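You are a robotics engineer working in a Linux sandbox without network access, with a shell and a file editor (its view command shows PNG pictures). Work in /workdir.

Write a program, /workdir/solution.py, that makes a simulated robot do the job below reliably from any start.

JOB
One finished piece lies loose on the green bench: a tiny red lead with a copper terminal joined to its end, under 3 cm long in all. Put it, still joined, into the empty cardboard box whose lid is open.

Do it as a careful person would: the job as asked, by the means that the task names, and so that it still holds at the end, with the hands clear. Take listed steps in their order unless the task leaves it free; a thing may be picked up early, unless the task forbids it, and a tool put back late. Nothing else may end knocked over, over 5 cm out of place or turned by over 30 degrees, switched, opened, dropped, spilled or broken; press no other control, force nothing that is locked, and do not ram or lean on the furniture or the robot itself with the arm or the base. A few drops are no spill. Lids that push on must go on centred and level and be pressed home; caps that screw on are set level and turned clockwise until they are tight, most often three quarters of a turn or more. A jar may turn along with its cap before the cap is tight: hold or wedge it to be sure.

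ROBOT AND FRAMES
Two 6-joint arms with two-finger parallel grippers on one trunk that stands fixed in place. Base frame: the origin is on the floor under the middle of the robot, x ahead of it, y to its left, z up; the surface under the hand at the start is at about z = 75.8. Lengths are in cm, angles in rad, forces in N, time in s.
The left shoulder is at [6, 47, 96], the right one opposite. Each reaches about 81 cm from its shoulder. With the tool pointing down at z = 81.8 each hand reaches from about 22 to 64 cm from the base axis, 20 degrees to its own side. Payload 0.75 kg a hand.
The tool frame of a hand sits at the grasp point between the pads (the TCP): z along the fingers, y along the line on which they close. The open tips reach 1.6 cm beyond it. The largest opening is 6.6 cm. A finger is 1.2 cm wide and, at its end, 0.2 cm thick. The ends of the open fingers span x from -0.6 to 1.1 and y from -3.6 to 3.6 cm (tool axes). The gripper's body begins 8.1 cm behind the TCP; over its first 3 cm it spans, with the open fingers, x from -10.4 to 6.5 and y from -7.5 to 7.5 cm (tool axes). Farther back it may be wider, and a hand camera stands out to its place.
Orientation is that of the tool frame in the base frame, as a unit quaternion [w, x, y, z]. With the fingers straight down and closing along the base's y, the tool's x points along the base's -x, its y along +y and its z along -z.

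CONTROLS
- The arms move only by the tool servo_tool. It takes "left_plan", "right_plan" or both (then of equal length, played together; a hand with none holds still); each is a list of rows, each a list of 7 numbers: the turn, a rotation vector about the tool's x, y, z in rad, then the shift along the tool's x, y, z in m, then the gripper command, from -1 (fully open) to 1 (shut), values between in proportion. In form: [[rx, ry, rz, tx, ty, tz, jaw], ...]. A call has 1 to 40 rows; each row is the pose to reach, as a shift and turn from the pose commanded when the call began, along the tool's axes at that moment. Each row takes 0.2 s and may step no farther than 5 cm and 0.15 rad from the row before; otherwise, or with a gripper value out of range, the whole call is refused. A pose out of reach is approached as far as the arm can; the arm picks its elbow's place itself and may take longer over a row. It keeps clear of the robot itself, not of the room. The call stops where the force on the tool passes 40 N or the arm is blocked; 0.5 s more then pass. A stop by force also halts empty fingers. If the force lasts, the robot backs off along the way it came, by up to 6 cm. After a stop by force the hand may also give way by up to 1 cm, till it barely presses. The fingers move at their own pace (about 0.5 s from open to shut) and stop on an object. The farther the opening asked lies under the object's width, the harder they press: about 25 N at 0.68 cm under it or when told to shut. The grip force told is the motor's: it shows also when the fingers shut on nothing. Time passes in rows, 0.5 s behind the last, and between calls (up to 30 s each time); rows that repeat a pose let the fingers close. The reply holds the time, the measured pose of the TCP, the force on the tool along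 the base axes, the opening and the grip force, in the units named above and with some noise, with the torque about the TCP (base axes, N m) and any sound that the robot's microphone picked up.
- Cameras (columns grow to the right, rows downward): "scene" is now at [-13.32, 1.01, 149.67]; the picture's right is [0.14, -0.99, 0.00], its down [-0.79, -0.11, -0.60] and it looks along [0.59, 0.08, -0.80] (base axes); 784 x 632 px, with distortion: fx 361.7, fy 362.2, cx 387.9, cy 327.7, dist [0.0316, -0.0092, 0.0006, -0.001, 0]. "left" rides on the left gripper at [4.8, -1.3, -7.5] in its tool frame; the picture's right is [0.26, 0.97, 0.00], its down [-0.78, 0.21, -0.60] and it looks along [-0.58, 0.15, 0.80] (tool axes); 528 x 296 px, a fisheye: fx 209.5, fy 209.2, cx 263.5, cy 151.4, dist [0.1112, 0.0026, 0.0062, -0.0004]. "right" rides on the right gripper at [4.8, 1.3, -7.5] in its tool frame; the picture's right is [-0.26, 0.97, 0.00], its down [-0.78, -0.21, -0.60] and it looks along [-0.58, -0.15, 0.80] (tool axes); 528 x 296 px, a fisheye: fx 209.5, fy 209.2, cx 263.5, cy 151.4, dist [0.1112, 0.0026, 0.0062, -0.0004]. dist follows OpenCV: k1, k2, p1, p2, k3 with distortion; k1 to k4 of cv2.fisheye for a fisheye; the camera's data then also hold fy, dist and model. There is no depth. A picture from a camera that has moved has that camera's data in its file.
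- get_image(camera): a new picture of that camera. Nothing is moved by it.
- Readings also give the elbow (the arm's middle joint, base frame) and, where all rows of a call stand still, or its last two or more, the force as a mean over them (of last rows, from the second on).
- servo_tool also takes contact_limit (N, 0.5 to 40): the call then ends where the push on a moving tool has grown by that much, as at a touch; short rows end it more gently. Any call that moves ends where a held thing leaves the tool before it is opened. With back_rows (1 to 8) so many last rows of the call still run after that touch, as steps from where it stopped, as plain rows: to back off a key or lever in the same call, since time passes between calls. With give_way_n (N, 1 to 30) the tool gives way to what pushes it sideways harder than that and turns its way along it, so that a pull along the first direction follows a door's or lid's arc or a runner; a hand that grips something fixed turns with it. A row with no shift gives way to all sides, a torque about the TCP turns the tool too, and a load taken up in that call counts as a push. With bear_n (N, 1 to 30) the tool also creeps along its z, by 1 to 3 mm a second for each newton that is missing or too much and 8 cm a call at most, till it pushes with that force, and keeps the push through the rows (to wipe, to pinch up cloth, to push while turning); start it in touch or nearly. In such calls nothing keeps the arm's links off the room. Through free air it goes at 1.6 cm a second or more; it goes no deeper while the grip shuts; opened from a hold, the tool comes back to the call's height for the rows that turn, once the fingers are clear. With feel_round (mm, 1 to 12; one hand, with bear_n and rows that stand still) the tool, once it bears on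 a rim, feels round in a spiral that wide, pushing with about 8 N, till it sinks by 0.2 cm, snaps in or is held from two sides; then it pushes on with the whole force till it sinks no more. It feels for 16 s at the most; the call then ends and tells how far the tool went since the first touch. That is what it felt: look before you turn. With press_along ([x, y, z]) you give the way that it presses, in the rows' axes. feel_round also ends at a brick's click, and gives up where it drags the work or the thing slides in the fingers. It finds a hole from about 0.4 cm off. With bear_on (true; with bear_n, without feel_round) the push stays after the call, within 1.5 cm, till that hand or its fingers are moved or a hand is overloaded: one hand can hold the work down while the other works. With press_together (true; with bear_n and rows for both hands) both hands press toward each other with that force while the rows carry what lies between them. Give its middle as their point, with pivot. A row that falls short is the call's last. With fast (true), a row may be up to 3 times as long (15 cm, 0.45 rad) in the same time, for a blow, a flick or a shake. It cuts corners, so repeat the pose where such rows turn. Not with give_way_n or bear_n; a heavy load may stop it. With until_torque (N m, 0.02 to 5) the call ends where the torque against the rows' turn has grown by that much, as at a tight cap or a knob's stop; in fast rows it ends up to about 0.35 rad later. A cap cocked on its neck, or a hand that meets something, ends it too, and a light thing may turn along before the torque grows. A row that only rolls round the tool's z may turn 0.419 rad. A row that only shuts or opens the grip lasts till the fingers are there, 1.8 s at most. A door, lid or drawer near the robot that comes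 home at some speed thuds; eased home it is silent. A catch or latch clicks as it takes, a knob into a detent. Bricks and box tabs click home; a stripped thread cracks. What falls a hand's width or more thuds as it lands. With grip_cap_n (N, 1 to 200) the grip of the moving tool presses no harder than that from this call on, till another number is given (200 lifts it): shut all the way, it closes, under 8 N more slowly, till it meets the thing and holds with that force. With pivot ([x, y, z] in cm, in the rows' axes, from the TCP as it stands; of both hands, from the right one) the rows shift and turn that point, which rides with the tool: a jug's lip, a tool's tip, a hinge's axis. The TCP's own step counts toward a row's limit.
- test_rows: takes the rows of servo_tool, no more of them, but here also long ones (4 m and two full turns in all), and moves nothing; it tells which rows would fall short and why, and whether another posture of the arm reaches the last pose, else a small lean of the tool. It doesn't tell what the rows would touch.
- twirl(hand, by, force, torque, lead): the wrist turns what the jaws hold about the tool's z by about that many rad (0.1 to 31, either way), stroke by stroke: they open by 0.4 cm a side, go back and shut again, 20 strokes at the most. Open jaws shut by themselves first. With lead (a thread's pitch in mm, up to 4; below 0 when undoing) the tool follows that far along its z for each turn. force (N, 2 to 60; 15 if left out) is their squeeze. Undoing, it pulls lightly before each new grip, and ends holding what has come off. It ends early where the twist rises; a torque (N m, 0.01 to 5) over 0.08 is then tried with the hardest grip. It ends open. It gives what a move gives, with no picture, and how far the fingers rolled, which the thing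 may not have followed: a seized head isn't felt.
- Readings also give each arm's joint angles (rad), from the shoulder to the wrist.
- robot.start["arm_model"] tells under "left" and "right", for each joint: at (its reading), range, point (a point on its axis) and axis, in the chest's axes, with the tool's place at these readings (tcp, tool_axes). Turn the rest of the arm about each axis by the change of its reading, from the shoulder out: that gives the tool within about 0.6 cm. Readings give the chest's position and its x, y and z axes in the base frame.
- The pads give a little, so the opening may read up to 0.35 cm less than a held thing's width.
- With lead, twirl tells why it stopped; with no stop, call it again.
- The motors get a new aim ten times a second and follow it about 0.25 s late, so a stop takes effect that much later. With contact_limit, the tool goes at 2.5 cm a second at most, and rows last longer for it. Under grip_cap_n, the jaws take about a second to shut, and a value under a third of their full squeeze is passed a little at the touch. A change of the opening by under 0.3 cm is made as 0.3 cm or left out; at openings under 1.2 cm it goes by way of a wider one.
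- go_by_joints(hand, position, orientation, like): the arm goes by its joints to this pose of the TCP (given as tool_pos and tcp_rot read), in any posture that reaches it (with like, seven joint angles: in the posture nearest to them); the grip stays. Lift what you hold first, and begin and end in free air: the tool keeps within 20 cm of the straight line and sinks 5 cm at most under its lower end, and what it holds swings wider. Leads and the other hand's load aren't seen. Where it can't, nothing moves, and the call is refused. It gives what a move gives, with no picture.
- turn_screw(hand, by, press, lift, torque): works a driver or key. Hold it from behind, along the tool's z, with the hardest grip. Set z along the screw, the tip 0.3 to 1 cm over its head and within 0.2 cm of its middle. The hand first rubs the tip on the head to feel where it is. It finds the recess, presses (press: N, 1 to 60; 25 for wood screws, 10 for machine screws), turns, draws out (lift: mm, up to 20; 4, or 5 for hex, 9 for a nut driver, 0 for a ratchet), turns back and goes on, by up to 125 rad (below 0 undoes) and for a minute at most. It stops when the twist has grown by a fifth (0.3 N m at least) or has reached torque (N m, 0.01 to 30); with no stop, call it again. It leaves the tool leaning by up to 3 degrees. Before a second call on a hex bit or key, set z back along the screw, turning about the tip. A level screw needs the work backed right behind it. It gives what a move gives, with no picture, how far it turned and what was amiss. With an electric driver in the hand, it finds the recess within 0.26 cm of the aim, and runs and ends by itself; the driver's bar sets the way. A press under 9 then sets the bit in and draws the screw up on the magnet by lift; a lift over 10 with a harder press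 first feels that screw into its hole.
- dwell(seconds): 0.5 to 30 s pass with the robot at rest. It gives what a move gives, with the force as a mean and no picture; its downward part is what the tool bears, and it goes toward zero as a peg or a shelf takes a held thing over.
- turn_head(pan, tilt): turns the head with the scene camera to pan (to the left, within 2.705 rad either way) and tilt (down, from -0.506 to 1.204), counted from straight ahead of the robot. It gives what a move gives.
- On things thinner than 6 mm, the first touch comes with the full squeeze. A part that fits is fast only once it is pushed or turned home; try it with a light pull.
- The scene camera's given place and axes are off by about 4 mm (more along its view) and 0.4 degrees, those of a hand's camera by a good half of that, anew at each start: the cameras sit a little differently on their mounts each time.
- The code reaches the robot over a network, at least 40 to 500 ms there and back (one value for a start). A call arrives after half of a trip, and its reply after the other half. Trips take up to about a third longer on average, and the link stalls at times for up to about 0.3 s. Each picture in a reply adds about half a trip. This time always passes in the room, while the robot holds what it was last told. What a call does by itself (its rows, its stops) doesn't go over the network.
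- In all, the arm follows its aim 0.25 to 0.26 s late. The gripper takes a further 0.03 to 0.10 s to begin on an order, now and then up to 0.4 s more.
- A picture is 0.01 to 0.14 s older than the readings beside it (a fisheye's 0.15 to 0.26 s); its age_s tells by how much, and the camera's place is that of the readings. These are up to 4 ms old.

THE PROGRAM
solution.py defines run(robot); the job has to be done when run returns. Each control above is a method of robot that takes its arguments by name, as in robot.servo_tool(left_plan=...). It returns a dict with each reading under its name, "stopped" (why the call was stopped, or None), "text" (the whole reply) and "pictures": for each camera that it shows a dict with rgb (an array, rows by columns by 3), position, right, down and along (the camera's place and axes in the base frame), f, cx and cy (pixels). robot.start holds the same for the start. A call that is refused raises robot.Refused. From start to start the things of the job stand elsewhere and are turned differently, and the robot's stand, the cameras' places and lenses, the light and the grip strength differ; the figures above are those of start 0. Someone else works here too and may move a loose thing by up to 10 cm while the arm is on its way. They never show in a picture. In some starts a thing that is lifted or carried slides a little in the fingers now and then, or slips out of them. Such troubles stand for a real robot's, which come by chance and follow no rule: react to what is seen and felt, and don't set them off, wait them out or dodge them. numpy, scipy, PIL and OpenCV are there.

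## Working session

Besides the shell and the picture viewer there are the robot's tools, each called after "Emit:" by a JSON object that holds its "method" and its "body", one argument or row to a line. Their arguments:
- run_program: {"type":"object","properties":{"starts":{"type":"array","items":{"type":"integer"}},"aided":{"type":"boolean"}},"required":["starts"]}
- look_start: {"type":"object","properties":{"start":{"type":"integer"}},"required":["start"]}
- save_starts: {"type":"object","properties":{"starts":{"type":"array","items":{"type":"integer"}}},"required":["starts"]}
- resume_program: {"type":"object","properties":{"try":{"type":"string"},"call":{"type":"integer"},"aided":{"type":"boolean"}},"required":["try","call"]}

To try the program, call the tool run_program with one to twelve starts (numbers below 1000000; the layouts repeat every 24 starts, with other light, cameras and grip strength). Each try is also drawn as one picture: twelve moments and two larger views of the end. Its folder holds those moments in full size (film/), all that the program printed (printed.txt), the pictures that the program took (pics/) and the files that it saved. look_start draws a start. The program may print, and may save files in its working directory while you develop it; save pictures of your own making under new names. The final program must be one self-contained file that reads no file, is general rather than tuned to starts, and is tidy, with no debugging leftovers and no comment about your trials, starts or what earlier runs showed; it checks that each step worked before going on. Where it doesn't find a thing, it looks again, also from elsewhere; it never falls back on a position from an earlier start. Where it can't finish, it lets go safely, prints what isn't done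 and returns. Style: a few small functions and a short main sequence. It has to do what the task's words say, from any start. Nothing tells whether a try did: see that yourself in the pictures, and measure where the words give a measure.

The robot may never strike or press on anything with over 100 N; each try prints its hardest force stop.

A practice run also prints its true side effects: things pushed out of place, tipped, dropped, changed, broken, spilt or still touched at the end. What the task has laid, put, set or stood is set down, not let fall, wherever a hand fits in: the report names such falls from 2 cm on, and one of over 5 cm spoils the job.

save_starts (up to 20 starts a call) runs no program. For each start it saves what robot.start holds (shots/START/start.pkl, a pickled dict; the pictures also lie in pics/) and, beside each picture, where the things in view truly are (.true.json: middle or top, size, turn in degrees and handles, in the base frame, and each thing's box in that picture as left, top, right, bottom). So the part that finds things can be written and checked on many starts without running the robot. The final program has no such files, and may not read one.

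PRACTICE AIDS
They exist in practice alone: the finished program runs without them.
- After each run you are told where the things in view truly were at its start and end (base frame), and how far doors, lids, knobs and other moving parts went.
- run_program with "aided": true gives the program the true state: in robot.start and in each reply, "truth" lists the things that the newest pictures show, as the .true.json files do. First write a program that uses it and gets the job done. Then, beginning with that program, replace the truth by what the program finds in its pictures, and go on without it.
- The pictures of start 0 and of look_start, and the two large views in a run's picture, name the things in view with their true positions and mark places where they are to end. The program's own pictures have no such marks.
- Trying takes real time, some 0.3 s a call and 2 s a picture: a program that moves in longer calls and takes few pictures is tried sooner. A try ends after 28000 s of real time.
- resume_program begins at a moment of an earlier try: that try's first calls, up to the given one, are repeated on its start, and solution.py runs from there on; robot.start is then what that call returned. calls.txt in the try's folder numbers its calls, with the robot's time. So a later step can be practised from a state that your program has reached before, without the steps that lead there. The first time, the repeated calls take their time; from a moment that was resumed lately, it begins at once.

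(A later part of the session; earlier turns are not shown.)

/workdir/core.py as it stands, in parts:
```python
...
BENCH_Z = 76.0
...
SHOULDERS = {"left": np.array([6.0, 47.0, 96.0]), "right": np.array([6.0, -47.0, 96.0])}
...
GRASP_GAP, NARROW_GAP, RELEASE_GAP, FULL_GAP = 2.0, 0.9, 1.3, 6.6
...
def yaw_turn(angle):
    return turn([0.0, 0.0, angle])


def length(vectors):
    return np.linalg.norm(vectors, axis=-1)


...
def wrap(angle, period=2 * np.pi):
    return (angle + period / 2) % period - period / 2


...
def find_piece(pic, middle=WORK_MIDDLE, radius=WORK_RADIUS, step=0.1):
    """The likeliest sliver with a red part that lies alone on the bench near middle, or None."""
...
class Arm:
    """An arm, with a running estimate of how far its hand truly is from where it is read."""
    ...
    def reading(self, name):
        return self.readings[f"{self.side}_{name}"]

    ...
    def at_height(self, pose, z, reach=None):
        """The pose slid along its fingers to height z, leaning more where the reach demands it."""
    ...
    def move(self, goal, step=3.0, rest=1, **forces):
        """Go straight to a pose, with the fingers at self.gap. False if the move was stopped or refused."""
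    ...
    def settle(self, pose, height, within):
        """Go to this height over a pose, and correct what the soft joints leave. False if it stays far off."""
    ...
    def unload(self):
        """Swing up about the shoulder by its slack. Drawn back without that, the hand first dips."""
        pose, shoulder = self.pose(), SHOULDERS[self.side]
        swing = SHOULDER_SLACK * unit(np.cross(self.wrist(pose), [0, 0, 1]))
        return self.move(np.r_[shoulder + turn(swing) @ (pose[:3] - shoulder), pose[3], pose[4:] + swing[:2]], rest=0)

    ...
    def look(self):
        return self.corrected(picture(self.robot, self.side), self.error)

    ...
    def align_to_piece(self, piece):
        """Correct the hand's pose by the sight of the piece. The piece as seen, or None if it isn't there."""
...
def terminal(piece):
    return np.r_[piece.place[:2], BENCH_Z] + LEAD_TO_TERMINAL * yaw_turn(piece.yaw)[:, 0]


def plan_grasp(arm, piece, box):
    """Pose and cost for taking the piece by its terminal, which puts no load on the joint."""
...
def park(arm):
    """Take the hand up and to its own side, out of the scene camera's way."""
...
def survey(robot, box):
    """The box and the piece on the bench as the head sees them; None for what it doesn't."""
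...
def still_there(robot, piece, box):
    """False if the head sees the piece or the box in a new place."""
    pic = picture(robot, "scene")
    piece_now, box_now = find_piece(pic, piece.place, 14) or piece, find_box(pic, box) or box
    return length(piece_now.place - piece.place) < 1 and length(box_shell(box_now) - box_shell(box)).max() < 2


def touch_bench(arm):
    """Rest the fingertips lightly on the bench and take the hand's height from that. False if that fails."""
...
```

View /workdir/v/a.png

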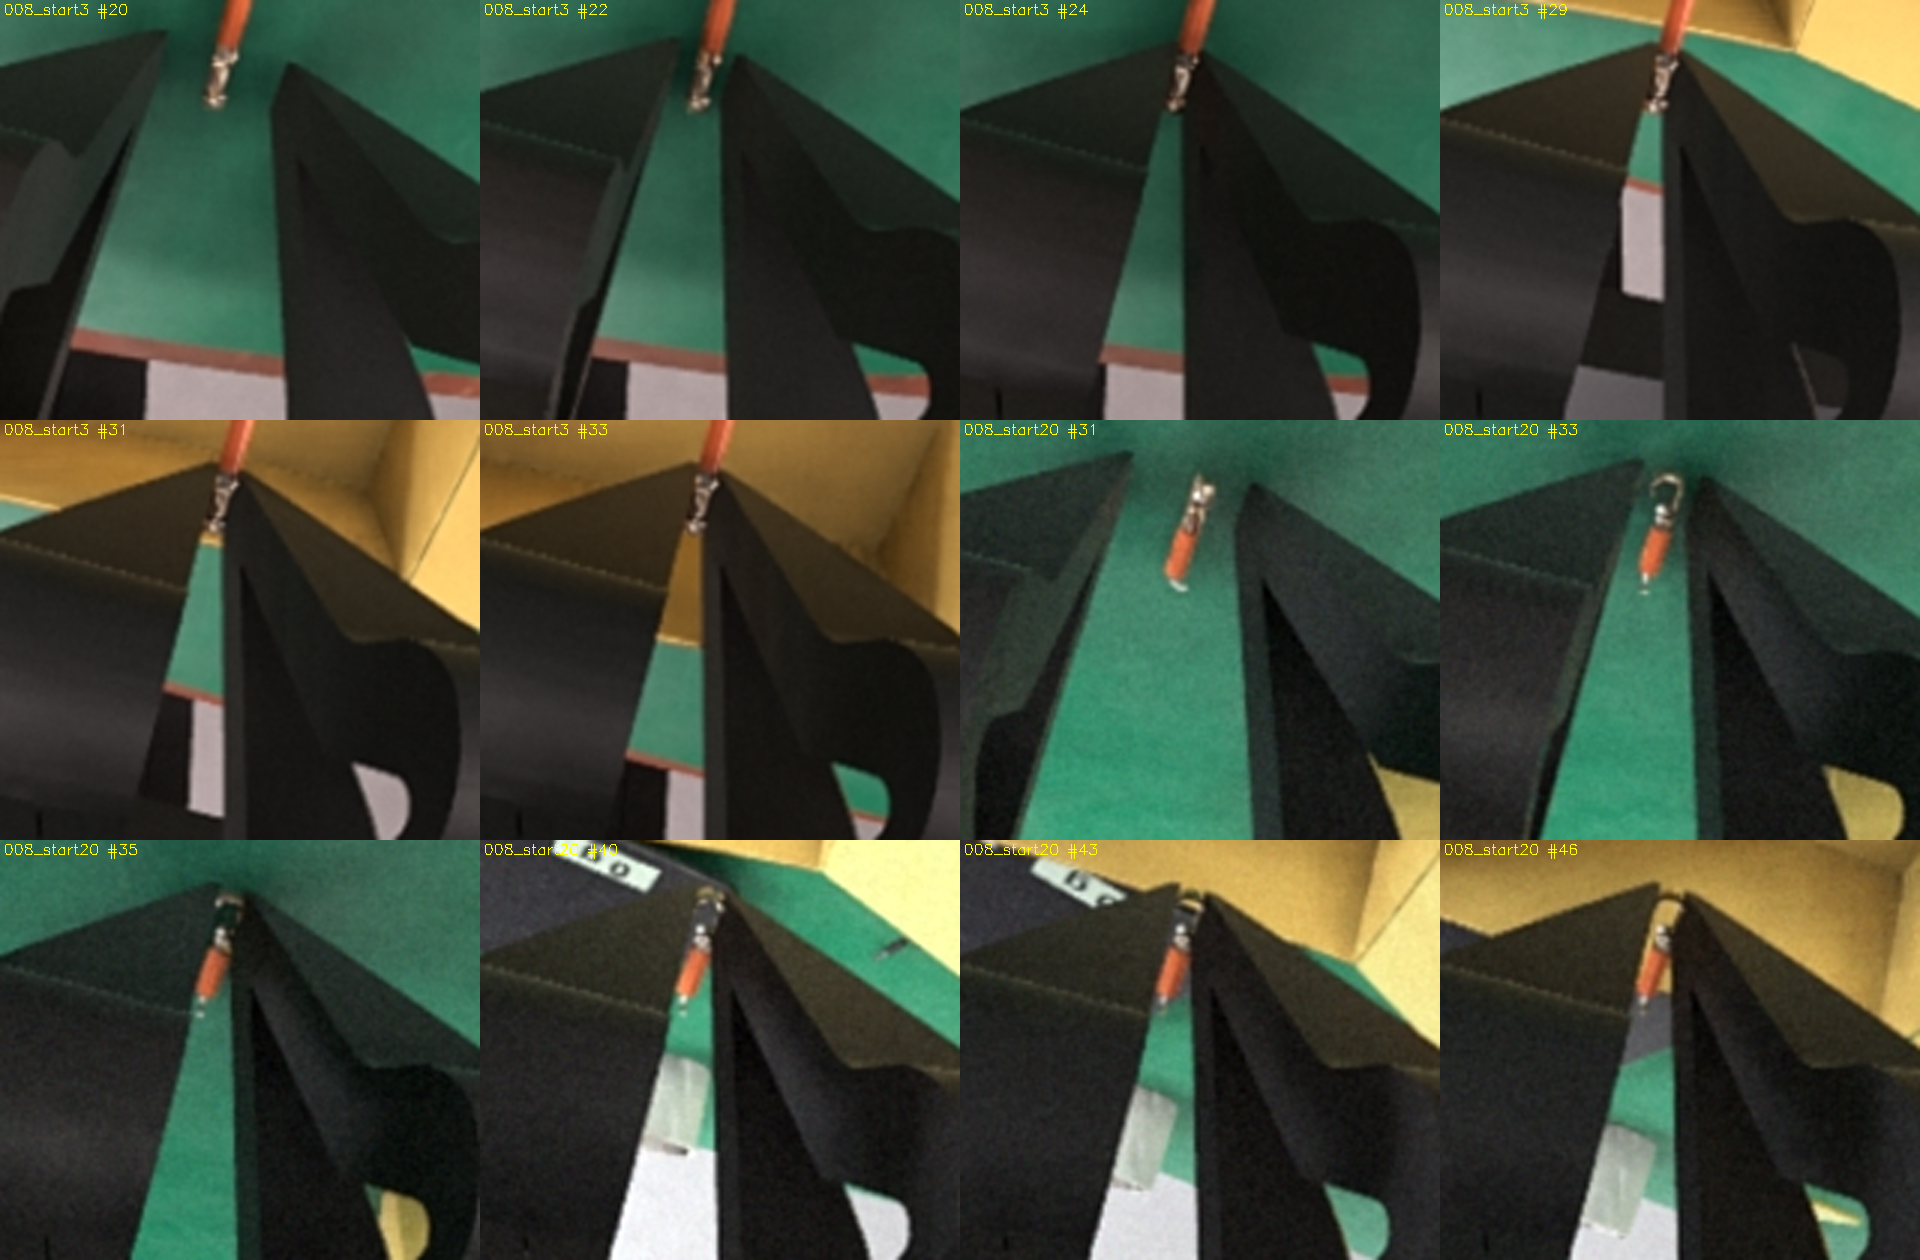

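```bash
cd /workdir && grep -l "pop" runs/*/calls.txt runs/*/printed.txt runs/*/trace.txt 2>/dev/null; head -30 runs/008_start3/calls.txt | cut -c1-250; sed -n 1,45p runs/008_start20/trace.txt | cut -c1-200
```

```text
runs/007_start11/printed.txt
runs/007_start3/printed.txt
runs/008_start20/printed.txt
runs/008_start3/printed.txt
runs/007_start11/trace.txt
runs/007_start3/trace.txt
runs/008_start20/trace.txt
runs/008_start3/trace.txt
1 2.2 s servo_tool
2 4.3 s servo_tool
3 5.7 s turn_head
4 5.8 s get_image
5 11.5 s servo_tool
6 15.9 s servo_tool
7 16.1 s get_image
8 16.5 s get_image
9 18.1 s servo_tool
10 18.3 s get_image
11 18.7 s get_image
12 20.3 s servo_tool
13 20.5 s get_image
14 20.9 s get_image
15 22.5 s servo_tool
16 22.7 s get_image
17 23.9 s servo_tool
18 25.0 s servo_tool
19 27.9 s servo_tool
20 28.1 s get_image
21 31.2 s servo_tool
22 31.4 s get_image
23 34.0 s servo_tool
24 34.2 s get_image
25 35.3 s servo_tool
26 38.0 s servo_tool
27 38.2 s get_image
28 40.8 s servo_tool
29 41.0 s get_image
30 42.8 s servo_tool
#1 move(left, [ 23.    40.89 106.     0.     0.     0.  ]) -> True off [ 0.21 -0.41  0.22  0.   -0.5   0.  ] F [8.3, -3.8, 5.1] d 36.7 gap 1.98/0.0 t 2.2
#2 move(right, [ 23.   -40.89 106.     0.     0.     0.  ]) -> True off [ 0.01  0.37  0.02  0.1   0.5  -0.3 ] F [8.4, 4.1, 5.0] d 36.4 gap 2.04/0.1 t 4.7
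      truth [('box', [54.2, 3.3, 79.2], -36.0)]
#4 find_box(pic, None) -> Box(54.76,3.68,324.3) 
#4 find_piece(pic) -> Piece(44.75,-1.54,yaw 138) 
#4 survey(, None) -> [Box(54.76,3.68,324.3), Piece(44.75,-1.54,yaw 138)] 
#4 plan_grasp(left, Piece(44.75,-1.54,yaw 138), Box(54.76,3.68,324.3)) -> [[ 43.86  -0.74  76.   -31.3  -10.9  -18.9 ], 3.47] 
#4 plan_grasp(right, Piece(44.75,-1.54,yaw 138), Box(54.76,3.68,324.3)) -> [[ 43.86  -0.74  76.   -28.4   -7.2  -20.8 ], 3.66] 
#4 plan_release(left, Box(54.76,3.68,324.3)) -> [[ 57.54   3.98  76.7  -35.9  -13.4  -17.8 ], 2.74] 
#4 plan_release(right, Box(54.76,3.68,324.3)) -> [[ 55.31   2.8   77.62  52.6   20.   -22.3 ], 5.38] 
#4 choose_arms([left, right], Piece(44.75,-1.54,yaw 138), Box(54.76,3.68,324.3)) -> [left, left] 
#4 plan_grasp(left, Piece(44.75,-1.54,yaw 138), Box(54.76,3.68,324.3)) -> [[ 43.86  -0.74  76.   -31.3  -10.9  -18.9 ], 3.47] 
#5 move(left, [ 37.97   2.66  93.   -31.3  -10.9  -18.9 ]) -> True off [-0.42  0.78 -0.46  0.4   0.6   0.2 ] F [-8.6, 14.6, -0.9] d 49.7 gap 1.98/0.1 t 11.5
#5 settle(left, [ 43.86  -0.74  76.   -31.3  -10.9  -18.9 ], 17.00, 1.00) -> True 
#6 find_piece(pic, [44.75 -1.54 76.2 ], 14) -> Piece(44.76,-1.58,yaw 137) 
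#6 find_box(pic, Box(54.76,3.68,324.3)) -> Box(54.57,3.69,323.8) 
#6 still_there(, Piece(44.75,-1.54,yaw 138), Box(54.76,3.68,324.3)) -> True 
#7 find_piece(pic, [44.75 -1.54 76.2 ], 7, 0.04) -> Piece(43.02,-1.63,yaw 141) 
#7 align_to_piece(left, Piece(44.75,-1.54,yaw 138)) -> Piece(44.75,-1.54,yaw 141) err [ 0.  -2.7  0.9] [0.61 0.11 0.08] sd [2.  1.9 2.7] [0.65 0.62 0.39]
#7 plan_grasp(left, Piece(44.75,-1.54,yaw 141), Box(54.76,3.68,324.3)) -> [[ 43.82  -0.79  76.   -29.2  -10.2  -19.2 ], 3.16] 
#8 move(left, [ 39.93   1.27  87.   -29.2  -10.2  -19.2 ]) -> True off [-0.04 -0.24  0.34 -0.4   0.1  -0.4 ] F [-10.9, 15.2, 0.5] d 51.5 gap 1.98/0.1 t 13.7
#8 settle(left, [ 43.82  -0.79  76.   -29.2  -10.2  -19.2 ], 11.00, 1.00) -> True 
#9 find_piece(pic, [44.75 -1.54 76.2 ], 14) -> Piece(44.78,-1.58,yaw 137) 
#9 find_box(pic, Box(54.76,3.68,324.3)) -> Box(54.59,3.75,323.8) 
#9 still_there(, Piece(44.75,-1.54,yaw 141), Box(54.76,3.68,324.3)) -> True 
      truth [('box', [54.2, 3.3, 79.2], -36.0), ('lead', [44.7, -2.1, 76.2], '')]
#10 find_piece(pic, [44.75 -1.54 76.2 ], 7, 0.04) -> Piece(44.78,-1.37,yaw 144) 
#10 align_to_piece(left, Piece(44.75,-1.54,yaw 141)) -> Piece(44.75,-1.54,yaw 144) err [ 0.2 -2.8  0.9] [ 0.58 -0.06  0.08] sd [2.1 2.  2.7] [0.55 0.48 0.38]
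#10 plan_grasp(left, Piece(44.75,-1.54,yaw 144), Box(54.76,3.68,324.3)) -> [[ 43.79  -0.83  76.   -27.5   -9.5  -19.6 ], 3.03] 
#11 move(left, [ 41.09   0.48  83.5  -27.5   -9.5  -19.6 ]) -> True off [-0.08  0.07  0.11 -0.5  -0.3   0.1 ] F [-9.8, 12.1, 2.6] d 51.7 gap 1.98/0.1 t 15.9
#11 settle(left, [ 43.79  -0.83  76.   -27.5   -9.5  -19.6 ], 7.50, 1.00) -> True 
      truth [('box', [59.6, 3.2, 79.2], -22.0), ('lead', [44.7, -2.1, 76.2], '')]
#12 find_piece(pic, [44.75 -1.54 76.2 ], 14) -> None 
#12 find_box(pic, Box(54.76,3.68,324.3)) -> Box(59.52,3.85,335.7) 
#12 still_there(, Piece(44.75,-1.54,yaw 144), Box(54.76,3.68,324.3)) -> False 
#12 pick(left, Piece(44.75,-1.54,yaw 138), Box(54.76,3.68,324.3)) -> False 
#13 move(left, [ 41.25   0.18  85.94 -28.1  -11.7  -20.8 ]) -> True off [-0.13  0.35 -2.19  0.1   1.8   1.2 ] F [2.3, -4.1, -6.3] d 51.8 gap 1.98/0.0 t 17.4
#14 move(left, [ 37.64   2.25  93.   -28.1   -9.8  -19.5 ]) -> True off [ 0.6  -0.16  0.2   0.3  -0.4  -0.5 ] F [8.1, -13.0, -3.6] d 51.2 gap 1.98/0.0 t 19.5
#15 move(left, [ 23.    40.89 106.     0.     0.     0.  ]) -> True off [ 0.07  0.13  0.23 -0.4  -2.1  -1.  ] F [8.0, -4.0, 5.2] d 36.4 gap 1.98/0.2 t 22.4
      truth [('box', [59.6, 3.2, 79.2], -22.0)]
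#17 find_box(pic, Box(54.76,3.68,324.3)) -> Box(59.77,3.71,336.9) 
#17 find_piece(pic) -> Piece(44.73,-1.55,yaw 138) 
#17 survey(, Box(54.76,3.68,324.3)) -> [Box(59.77,3.71,336.9), Piece(44.73,-1.55,yaw 138)] 
#17 plan_grasp(left, Piece(44.73,-1.55,yaw 138), Box(59.77,3.71,336.9)) -> [[ 43.84  -0.74  76.   -41.9   -6.7   -6.8 ], 0.71] 
#17 plan_grasp(right, Piece(44.73,-1.55,yaw 138), Box(59.77,3.71,336.9)) -> [[ 43.84  -0.74  76.   -41.7    4.    -2.8 ], 0.71] 
```

```bash
cd /workdir && cat > exp_grip_tail.py <<'EOF'

# ================================================================ grip experiment
import pickle, re
np.set_printoptions(suppress=True, precision=2, linewidth=200)
class _Proxy:
    def __init__(s, r): s.r = r; s.start = r.start; s.Refused = r.Refused; s.sounds = []; s.truth = {}
    def __getattr__(s, n):
        def call(**k):
            r = getattr(s.r, n)(**k)
            for x in r.get('truth') or []:
                s.truth[x['name'].split()[-1]] = x
            s.sounds += [l.replace('heard: ', '') for l in r['text'].split('\n') if 'heard' in l]
            if r.get('stopped'): s.sounds.append('STOP')
            return r
        return call
    def take(s):
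        x, s.sounds = s.sounds, []
        return ','.join(x) or '-'

def run(robot):
    global LEAD_TO_TERMINAL
    robot = _Proxy(robot)
    arms = [Arm(robot, side) for side in SHOULDERS]
    seed = int(abs(robot.start['left_tool_pos'][0] * 1000 + robot.start['right_tool_pos'][1] * 100))
    rng = np.random.default_rng(seed)
    for attempt in range(3):
        for arm in arms: park(arm)
        box, piece = survey(robot, None)
        arm = min(arms, key=lambda a: plan_grasp(a, piece, box)[1])
        arm.gap = GRASP_GAP
        for height in (17, 11.0, 7.5, 3.5):
            grasp, _ = plan_grasp(arm, piece, box)
            piece = arm.settle(grasp, height, 1.0) and still_there(arm.robot, piece, box) and arm.align_to_piece(piece)
            if not piece: break
        if piece: break
    log = []
    try:
        for k, (d, mode) in enumerate(PLAN(rng)):
            LEAD_TO_TERMINAL = d
            arm.gap = GRASP_GAP
            seen = find_piece(arm.look(), piece.place, 5, 0.04)
            if not seen: print('lost'); break
            piece = seen
            grasp, _ = plan_grasp(arm, piece, box)
            arm.settle(grasp, 2.5, 0.3)
            piece = find_piece(arm.look(), piece.place, 5, 0.04) or piece
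            grasp[:3] = terminal(piece)
            arm.settle(grasp, 1.2, 0.2); touch_bench(arm)
            p0 = arm.look(); seen = find_piece(p0, piece.place, 5, 0.04) or piece
            off = (arm.pose()[:3] - seen.place) @ yaw_turn(seen.yaw)
            facing = np.cos(arm.pose()[3] - seen.yaw)
            s0 = robot.take()
            if mode[0] == 'cap':
                arm.gap = 0; arm.move(arm.pose(), rest=6, grip_cap_n=mode[1])
            else:
                arm.gap = mode[1]; arm.move(arm.pose(), rest=6, grip_cap_n=200)
            s1 = robot.take(); g, f = arm.reading('finger_gap'), arm.reading('grasp_force')
            p1 = arm.look()
            pose = arm.pose(); arm.unload(); arm.move(arm.at_height(pose, BENCH_Z + 3), step=1.5)
            p2 = arm.look(); z = [robot.truth[n]['centre'][2] for n in ('terminal', 'lead')]
            s2 = robot.take()
            for _ in range(2):
                if arm.pose()[2] > BENCH_Z + 0.6: arm.move(arm.at_height(pose, BENCH_Z + 0.4), step=1.0)
            s3 = robot.take()
            arm.gap = GRASP_GAP; arm.move(arm.pose(), rest=4, grip_cap_n=200)
            s4 = robot.take()
            arm.unload(); arm.move(arm.at_height(pose, BENCH_Z + 3.5), step=1.5)
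            p3 = arm.look()
            dist = np.linalg.norm(np.subtract(robot.truth['terminal']['centre'], robot.truth['lead']['centre']))
            line = '%d d %.2f seen %.2f/%.2f face %.0f lean %.0f %s gap %.2f F %.1f z %s | %s | %s | %s | %s | %s | sep %.2f' % (k, d, off[0], off[1], facing, np.degrees(length(pose[4:])), mode, g, f, z, s0, s1, s2, s3, s4, dist)
            print(line)
            log.append((line, d, off, facing, mode, (s0, s1, s2, s3, s4), [p0, p1, p2, p3], arm.side))
            if abs(dist - 1.13) > 0.25: break
    finally:
        pickle.dump(log, open('log.pkl', 'wb'))
EOF
cat > plan1.py <<'EOF'

def PLAN(rng):
    modes = [('cap', 8), ('gap', 0.05), ('cap', 4)]
    zones = [(1.5, 1.9), (-0.7, -0.2), (0.6, 0.9)]
    out = []
    for i in range(12):
        out.append((rng.uniform(*zones[i % 3]), modes[rng.integers(3)]))
    return out
EOF
cat core.py exp_grip_tail.py plan1.py > solution.py
```

```text
(no output)
```

Emit:
{"method": "run_program", "body": {
  "starts": [0,1,3,11],
  "aided": true
}}

```text
start 0: the program ran to its end; ended at 166 s after 134 calls; force stops 0; side effects: lead was pushed out of place; lead came off; picture: runs/009_start0/film.png
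truly, at the start (base frame, cm): joined copper terminal middle [37.0, -5.0, 76.3], turned 0.0 degrees; packing box middle [42.7, 19.5, 79.2], turned -12.0 degrees; packing box lid middle [45.6, 33.5, 86.4], turned to 150.0 degrees (shut 0.0, open 150.0); joined red lead middle [38.1, -4.9, 76.2], turned 0.0 degrees; power bank middle [35.5, 37.0, 77.1], turned -98.0 degrees; used blue glove middle [46.7, 47.0, 81.3]; teal scrap pail middle [46.4, 47.4, 81.3], turned -90.0 degrees; earphone cord middle [46.1, 36.2, 76.1]; earphone middle [39.3, 46.2, 76.7], turned -85.0 degrees; tea bottle cap middle [53.3, 60.7, 93.3], turned -162.0 degrees; parts scale tare button middle [58.4, 5.5, 77.9], slid to -0.0 (shut 0.0, open 0.2)
truly, at the end (base frame, cm): joined copper terminal middle [38.4, -1.0, 76.2], turned -9.0 degrees; packing box middle [42.7, 19.5, 79.2], turned -12.0 degrees; joined red lead middle [37.9, -2.4, 76.1], turned -160.0 degrees; parts scale tare button middle [58.4, 5.5, 77.9], slid to -0.0 (shut 0.0, open 0.2); parts scoop middle [66.0, -15.0, 77.6], turned 0.0 degrees; parts scale middle [67.0, 11.0, 76.9], turned -90.0 degrees; packing box lid middle [45.6, 33.5, 86.4], turned to 150.0 degrees (shut 0.0, open 150.0); power bank middle [35.5, 37.0, 77.1], turned -98.0 degrees; earphone middle [39.3, 46.2, 76.7], turned -85.0 degrees; used blue glove middle [46.7, 47.0, 81.3]; teal scrap pail middle [46.4, 47.4, 81.3], turned -90.0 degrees; tea bottle cap middle [53.3, 60.7, 93.3], turned -162.0 degrees; earphone cord middle [46.1, 36.2, 76.1]; phone middle [40.6, 59.8, 76.4], turned -102.0 degrees; tea bottle middle [53.3, 60.7, 85.0], turned -162.0 degrees
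truly, parts that move: packing box lid turns from 0 (shut) to 150 (open) degrees: 150 at the start, 150 to 150 on the way, 150 at the end; parts scale tare button slides from 0 (shut) to 2 (open) mm: -0 at the start, -0 to -0 on the way, -0 at the end
0 d 1.68 seen 1.48/-0.47 face -1 lean 1 ('cap', 8) gap 0.29 F 8.1 z [78.7, 78.6] | - | - | - | - | - | sep 1.10
1 d -0.36 seen -0.42/0.01 face -1 lean 0 ('cap', 4) gap 0.25 F 14.0 z [78.7, 78.6] | - | - | - | - | - | sep 1.10
2 d 0.80 seen 0.67/-0.14 face -1 lean 1 ('gap', 0.05) gap 0.22 F 24.6 z [78.5, 78.5] | - | - | - | - | - | sep 1.12
3 d 1.72 seen 1.72/-0.09 face -1 lean 1 ('cap', 8) gap 0.43 F 8.5 z [78.4, 78.4] | - | - | - | - | - | sep 1.02
4 d -0.47 seen -0.65/-0.20 face -1 lean 1 ('gap', 0.05) gap 0.22 F 25.8 z [79.0, 79.0] | - | - | - | - | - | sep 1.04
5 d 0.67 seen 0.77/0.07 face -1 lean 0 ('cap', 4) gap 0.43 F 5.7 z [78.5, 76.1] | - | - | pop | - | - | sep 1.49

start 1: the program ran to its end; ended at 234 s after 208 calls; force stops 0; side effects: lead came off; picture: runs/009_start1/film.png
truly, at the start (base frame, cm): packing box middle [37.4, 8.5, 79.2], turned -6.0 degrees; packing box lid middle [39.0, 22.7, 86.4], turned to 150.0 degrees (shut 0.0, open 150.0); power bank middle [30.5, 32.0, 77.1], turned -98.0 degrees; earphone cord middle [41.1, 31.2, 76.1]; parts scale tare button middle [53.4, 0.5, 77.9], slid to -0.0 (shut 0.0, open 0.2); used blue glove middle [41.7, 42.0, 81.3]; teal scrap pail middle [41.4, 42.4, 81.3], turned -90.0 degrees; earphone middle [34.3, 41.2, 76.7], turned -85.0 degrees; parts scale middle [62.0, 6.0, 76.9], turned -90.0 degrees
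truly, at the end (base frame, cm): joined copper terminal middle [32.9, -7.7, 76.2], turned -17.0 degrees; packing box middle [37.4, 8.5, 79.2], turned -6.0 degrees; joined red lead middle [34.4, -8.4, 76.2], turned -104.0 degrees; parts scale tare button middle [53.4, 0.5, 77.9], slid to -0.0 (shut 0.0, open 0.2); parts scoop middle [61.0, -20.0, 77.6], turned 0.0 degrees; packing box lid middle [39.0, 22.7, 86.4], turned to 150.0 degrees (shut 0.0, open 150.0); used blue glove middle [41.7, 42.0, 81.3]; tea bottle cap middle [48.3, 55.7, 93.3], turned -162.0 degrees; power bank middle [30.5, 32.0, 77.1], turned -98.0 degrees; teal scrap pail middle [41.4, 42.4, 81.3], turned -90.0 degrees; parts scale middle [62.0, 6.0, 76.9], turned -90.0 degrees; earphone middle [34.3, 41.2, 76.7], turned -85.0 degrees; phone middle [35.6, 54.8, 76.4], turned -102.0 degrees; earphone cord middle [41.1, 31.2, 76.1]; tea bottle middle [48.3, 55.7, 85.0], turned -162.0 degrees
truly, parts that move: packing box lid turns from 0 (shut) to 150 (open) degrees: 150 at the start, 150 to 150 on the way, 150 at the end; parts scale tare button slides from 0 (shut) to 2 (open) mm: -0 at the start, -0 to -0 on the way, -0 at the end
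0 d 1.82 seen 1.96/-0.04 face -1 lean 0 ('cap', 8) gap 0.24 F 8.9 z [79.2, 79.2] | - | - | - | - | - | sep 1.10
1 d -0.29 seen -0.39/-0.05 face -1 lean 0 ('cap', 4) gap 1.61 F 4.0 z [79.0, 79.0] | - | - | - | - | - | sep 1.10
2 d 0.77 seen 0.70/0.08 face -1 lean 0 ('cap', 4) gap 1.87 F 5.0 z [79.1, 79.1] | - | - | pop | - | snap | sep 1.10
3 d 1.65 seen 1.53/-0.14 face -1 lean 0 ('gap', 0.05) gap 0.23 F 26.2 z [79.2, 79.1] | - | pop | snap | - | - | sep 1.00
4 d -0.70 seen -0.67/0.15 face -1 lean 0 ('gap', 0.05) gap 0.30 F 25.8 z [78.9, 78.8] | - | - | - | - | - | sep 1.02
5 d 0.61 seen 0.65/-0.05 face -1 lean 0 ('gap', 0.05) gap 0.28 F 25.7 z [79.1, 79.0] | - | pop | - | - | snap | sep 1.12
6 d 1.66 seen 1.63/-0.21 face -1 lean 0 ('cap', 8) gap 0.96 F 6.0 z [79.0, 78.9] | - | - | - | - | - | sep 1.02
7 d -0.32 seen -0.39/0.07 face -1 lean 0 ('cap', 8) gap 0.36 F 9.6 z [79.2, 79.1] | - | - | - | - | - | sep 1.14
8 d 0.87 seen 0.96/-0.02 face -1 lean 0 ('gap', 0.05) gap 0.26 F 25.8 z [79.4, 79.3] | - | - | - | - | - | sep 1.12
9 d 1.59 seen 1.46/0.02 face -1 lean 0 ('cap', 8) gap 1.49 F 6.5 z [78.8, 76.2] | - | - | pop | - | - | sep 1.66

start 3: the program ran to its end; ended at 187 s after 153 calls; force stops 0; side effects: none; picture: runs/009_start3/film.png
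truly, at the start (base frame, cm): joined copper terminal middle [32.0, -5.0, 76.3], turned 0.0 degrees; packing box middle [42.0, 6.4, 79.2], turned -171.0 degrees; packing box lid middle [44.2, -7.7, 86.4], turned to 150.0 degrees (shut 0.0, open 150.0); joined red lead middle [33.1, -4.9, 76.2], turned 0.0 degrees; parts scoop middle [61.0, -15.0, 77.6], turned 0.0 degrees; power bank middle [30.5, 37.0, 77.1], turned -98.0 degrees; parts scale tare button middle [53.4, 5.5, 77.9], slid to -0.0 (shut 0.0, open 0.2); earphone cord middle [41.1, 36.2, 76.1]; earphone jack middle [51.6, 30.0, 76.3], turned -90.0 degrees; used blue glove middle [41.7, 47.0, 81.3]; parts scale middle [62.0, 11.0, 76.9], turned -90.0 degrees; teal scrap pail middle [41.4, 47.4, 81.3], turned -90.0 degrees; earphone middle [34.3, 46.2, 76.7], turned -85.0 degrees
truly, at the end (base frame, cm): packing box middle [42.0, 6.4, 79.2], turned -171.0 degrees; joined red lead middle [33.7, -1.6, 76.2], turned 15.0 degrees; packing box lid middle [44.2, -7.7, 86.4], turned to 150.0 degrees (shut 0.0, open 150.0); parts scale tare button middle [53.4, 5.5, 77.9], slid to -0.0 (shut 0.0, open 0.2); power bank middle [30.5, 37.0, 77.1], turned -98.0 degrees; parts scoop middle [61.0, -15.0, 77.6], turned 0.0 degrees; used blue glove middle [41.7, 47.0, 81.3]; teal scrap pail middle [41.4, 47.4, 81.3], turned -90.0 degrees; earphone middle [34.3, 46.2, 76.7], turned -85.0 degrees; parts scale middle [62.0, 11.0, 76.9], turned -90.0 degrees; tea bottle cap middle [48.3, 60.7, 93.3], turned -162.0 degrees; earphone cord middle [41.1, 36.2, 76.1]; phone middle [35.6, 59.8, 76.4], turned -102.0 degrees; earphone jack middle [51.6, 30.0, 76.3], turned -90.0 degrees; tea bottle middle [48.3, 60.7, 85.0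], turned -162.0 degrees
truly, parts that move: packing box lid turns from 0 (shut) to 150 (open) degrees: 150 at the start, 150 to 150 on the way, 150 at the end; parts scale tare button slides from 0 (shut) to 2 (open) mm: -0 at the start, -0 to -0 on the way, -0 at the end
0 d 1.89 seen 1.91/-0.17 face 1 lean 6 ('gap', 0.05) gap 0.20 F 33.2 z [79.3, 79.2] | - | - | - | - | - | sep 1.10
1 d -0.67 seen -0.59/0.09 face -1 lean 10 ('cap', 4) gap 0.24 F 15.3 z [79.0, 78.8] | - | - | - | - | - | sep 1.02
2 d 0.62 seen 0.73/-0.04 face -1 lean 6 ('gap', 0.05) gap 0.40 F 32.7 z [79.2, 79.1] | - | - | - | - | - | sep 1.17
3 d 1.75 seen 1.77/-0.05 face -1 lean 3 ('gap', 0.05) gap 0.36 F 32.8 z [79.2, 79.2] | - | - | - | - | - | sep 1.12
4 d -0.49 seen -0.55/-0.00 face -1 lean 6 ('cap', 8) gap 0.28 F 7.9 z [79.1, 79.2] | - | - | - | - | - | sep 1.08
5 d 0.68 seen -0.71/0.14 face 1 lean 3 ('cap', 4) gap 0.44 F 5.0 z [79.1, 79.2] | - | - | - | - | - | sep 1.08
6 d 1.69 seen 1.82/0.15 face -1 lean 1 ('cap', 4) gap 0.44 F 11.1 z [76.2, 76.2] | - | - | STOP | - | - | sep 1.08
lost

start 11: the program ran to its end; ended at 267 s after 245 calls; force stops 0; side effects: none; picture: runs/009_start11/film.png
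truly, at the start (base frame, cm): joined copper terminal middle [32.0, -15.0, 76.3], turned 0.0 degrees; packing box middle [34.4, 13.2, 79.2], turned -88.0 degrees; packing box lid middle [48.7, 13.6, 86.4], turned to 150.0 degrees (shut 0.0, open 150.0); power bank middle [30.5, 27.0, 77.1], turned -98.0 degrees; earphone cord middle [41.1, 26.2, 76.1]; joined red lead middle [33.1, -14.9, 76.2], turned 0.0 degrees; used blue glove middle [41.7, 37.0, 81.3]; teal scrap pail middle [41.4, 37.4, 81.3], turned -90.0 degrees; earphone middle [34.3, 36.2, 76.7], turned -85.0 degrees; parts scale tare button middle [53.4, -4.5, 77.9], slid to -0.0 (shut 0.0, open 0.2); parts scale middle [62.0, 1.0, 76.9], turned -90.0 degrees; tea bottle cap middle [48.3, 50.7, 93.3], turned -162.0 degrees; tea bottle middle [48.3, 50.7, 85.0], turned -162.0 degrees
truly, at the end (base frame, cm): joined copper terminal middle [34.5, -9.3, 76.2], turned -30.0 degrees; packing box middle [34.4, 13.2, 79.2], turned -88.0 degrees; joined red lead middle [35.4, -9.9, 76.2], turned -27.0 degrees; parts scale tare button middle [53.4, -4.5, 77.9], slid to -0.0 (shut 0.0, open 0.2); packing box lid middle [48.7, 13.6, 86.4], turned to 150.0 degrees (shut 0.0, open 150.0); parts scale middle [62.0, 1.0, 76.9], turned -90.0 degrees; tea bottle cap middle [48.3, 50.7, 93.3], turned -162.0 degrees; parts scoop middle [61.0, -25.0, 77.6], turned 0.0 degrees; used blue glove middle [41.7, 37.0, 81.3]; teal scrap pail middle [41.4, 37.4, 81.3], turned -90.0 degrees; earphone middle [34.3, 36.2, 76.7], turned -85.0 degrees; phone middle [35.6, 49.8, 76.4], turned -102.0 degrees; power bank middle [30.5, 27.0, 77.1], turned -98.0 degrees; tea bottle middle [48.3, 50.7, 85.0], turned -162.0 degrees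; earphone cord middle [41.1, 26.2, 76.1]; nipper handle middle [32.9, 68.3, 76.5], turned to -0.0 degrees (shut 0.0, open 13.0)
truly, parts that move: packing box lid turns from 0 (shut) to 150 (open) degrees: 150 at the start, 150 to 150 on the way, 150 at the end; parts scale tare button slides from 0 (shut) to 2 (open) mm: -0 at the start, -0 to -0 on the way, -0 at the end; nipper handle turns from 0 (shut) to 13 (open) degrees: -0 at the start, -0 to -0 on the way, -0 at the end
0 d 1.71 seen 1.59/-0.08 face -1 lean 0 ('cap', 4) gap 0.25 F 33.3 z [79.2, 79.1] | - | - | - | - | - | sep 1.11
1 d -0.57 seen -0.58/-0.08 face -1 lean 0 ('cap', 8) gap 0.23 F 13.9 z [79.4, 79.2] | - | - | - | - | - | sep 1.12
2 d 0.63 seen 0.57/-0.13 face -1 lean 0 ('cap', 4) gap 0.30 F 5.0 z [79.1, 79.0] | - | - | - | - | - | sep 1.12
3 d 1.59 seen 1.75/0.18 face -1 lean 0 ('gap', 0.05) gap 0.23 F 32.7 z [79.1, 79.0] | - | - | - | - | - | sep 1.14
4 d -0.51 seen -0.47/0.05 face -1 lean 0 ('cap', 8) gap 0.35 F 8.8 z [78.9, 78.8] | - | - | - | - | - | sep 1.08
5 d 0.63 seen 0.50/0.01 face -1 lean 0 ('gap', 0.05) gap 0.25 F 32.9 z [78.9, 78.8] | - | - | - | - | - | sep 1.08
6 d 1.76 seen 1.71/-0.17 face -1 lean 0 ('cap', 8) gap 0.28 F 7.2 z [79.2, 79.1] | - | - | - | - | - | sep 1.08
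7 d -0.66 seen -0.51/-0.23 face -1 lean 0 ('cap', 8) gap 0.35 F 7.8 z [78.9, 78.8] | - | - | - | - | - | sep 1.17
8 d 0.82 seen 0.86/-0.08 face -1 lean 0 ('cap', 4) gap 0.28 F 13.8 z [79.0, 78.9] | - | - | - | - | - | sep 1.17
9 d 1.77 seen 1.74/0.11 face -1 lean 0 ('cap', 8) gap 0.28 F 8.9 z [78.6, 78.5] | - | - | - | - | - | sep 1.12
10 d -0.65 seen -0.67/-0.16 face -1 lean 0 ('gap', 0.05) gap 0.20 F 32.9 z [79.1, 79.1] | - | - | - | - | - | sep 1.08
11 d 0.62 seen 0.57/-0.07 face -1 lean 0 ('cap', 8) gap 0.30 F 5.6 z [78.5, 78.6] | - | - | - | - | - | sep 1.08
```

```bash
cd /workdir && python3 - <<'EOF'
s=open('exp_grip_tail.py').read()
s=s.replace("for k, (d, mode) in enumerate(PLAN(rng)):","for k, (d, mode, lat, skew, lean) in enumerate(PLAN(rng)):")
s=s.replace("""            grasp, _ = plan_grasp(arm, piece, box)
            arm.settle(grasp, 2.5, 0.3)""","""            grasp, _ = plan_grasp(arm, piece, box)
            grasp[3] += skew
            if length(grasp[4:]) < 0.05: grasp[4:] += lean * yaw_turn(grasp[3])[:2, 1]
            arm.settle(grasp, 2.5, 0.3)""")
s=s.replace("grasp[:3] = terminal(piece)","grasp[:3] = terminal(piece) + lat * yaw_turn(piece.yaw)[:, 1]")
s=s.replace("face %.0f lean","skew %.0f lean").replace("facing = np.cos(arm.pose()[3] - seen.yaw)","facing = np.degrees(wrap(arm.pose()[3] - seen.yaw))")
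s=s.replace("    log = []\n","    log = []\n    print([k for k in arm.readings if not k.startswith(('left','right'))])\n")
open('exp_grip_tail.py','w').write(s)
EOF
cat > plan1.py <<'EOF'

def PLAN(rng):
    modes = [('cap', 10), ('cap', 15), ('cap', 200)]
    return [(rng.uniform(-0.95, 0.1), modes[rng.integers(3)], rng.uniform(-0.35, 0.35), rng.uniform(-0.25, 0.25), rng.choice([0, 0, -0.25, 0.25])) for i in range(12)]
EOF
cat core.py exp_grip_tail.py plan1.py > solution.py
```

```text
(no output)
```

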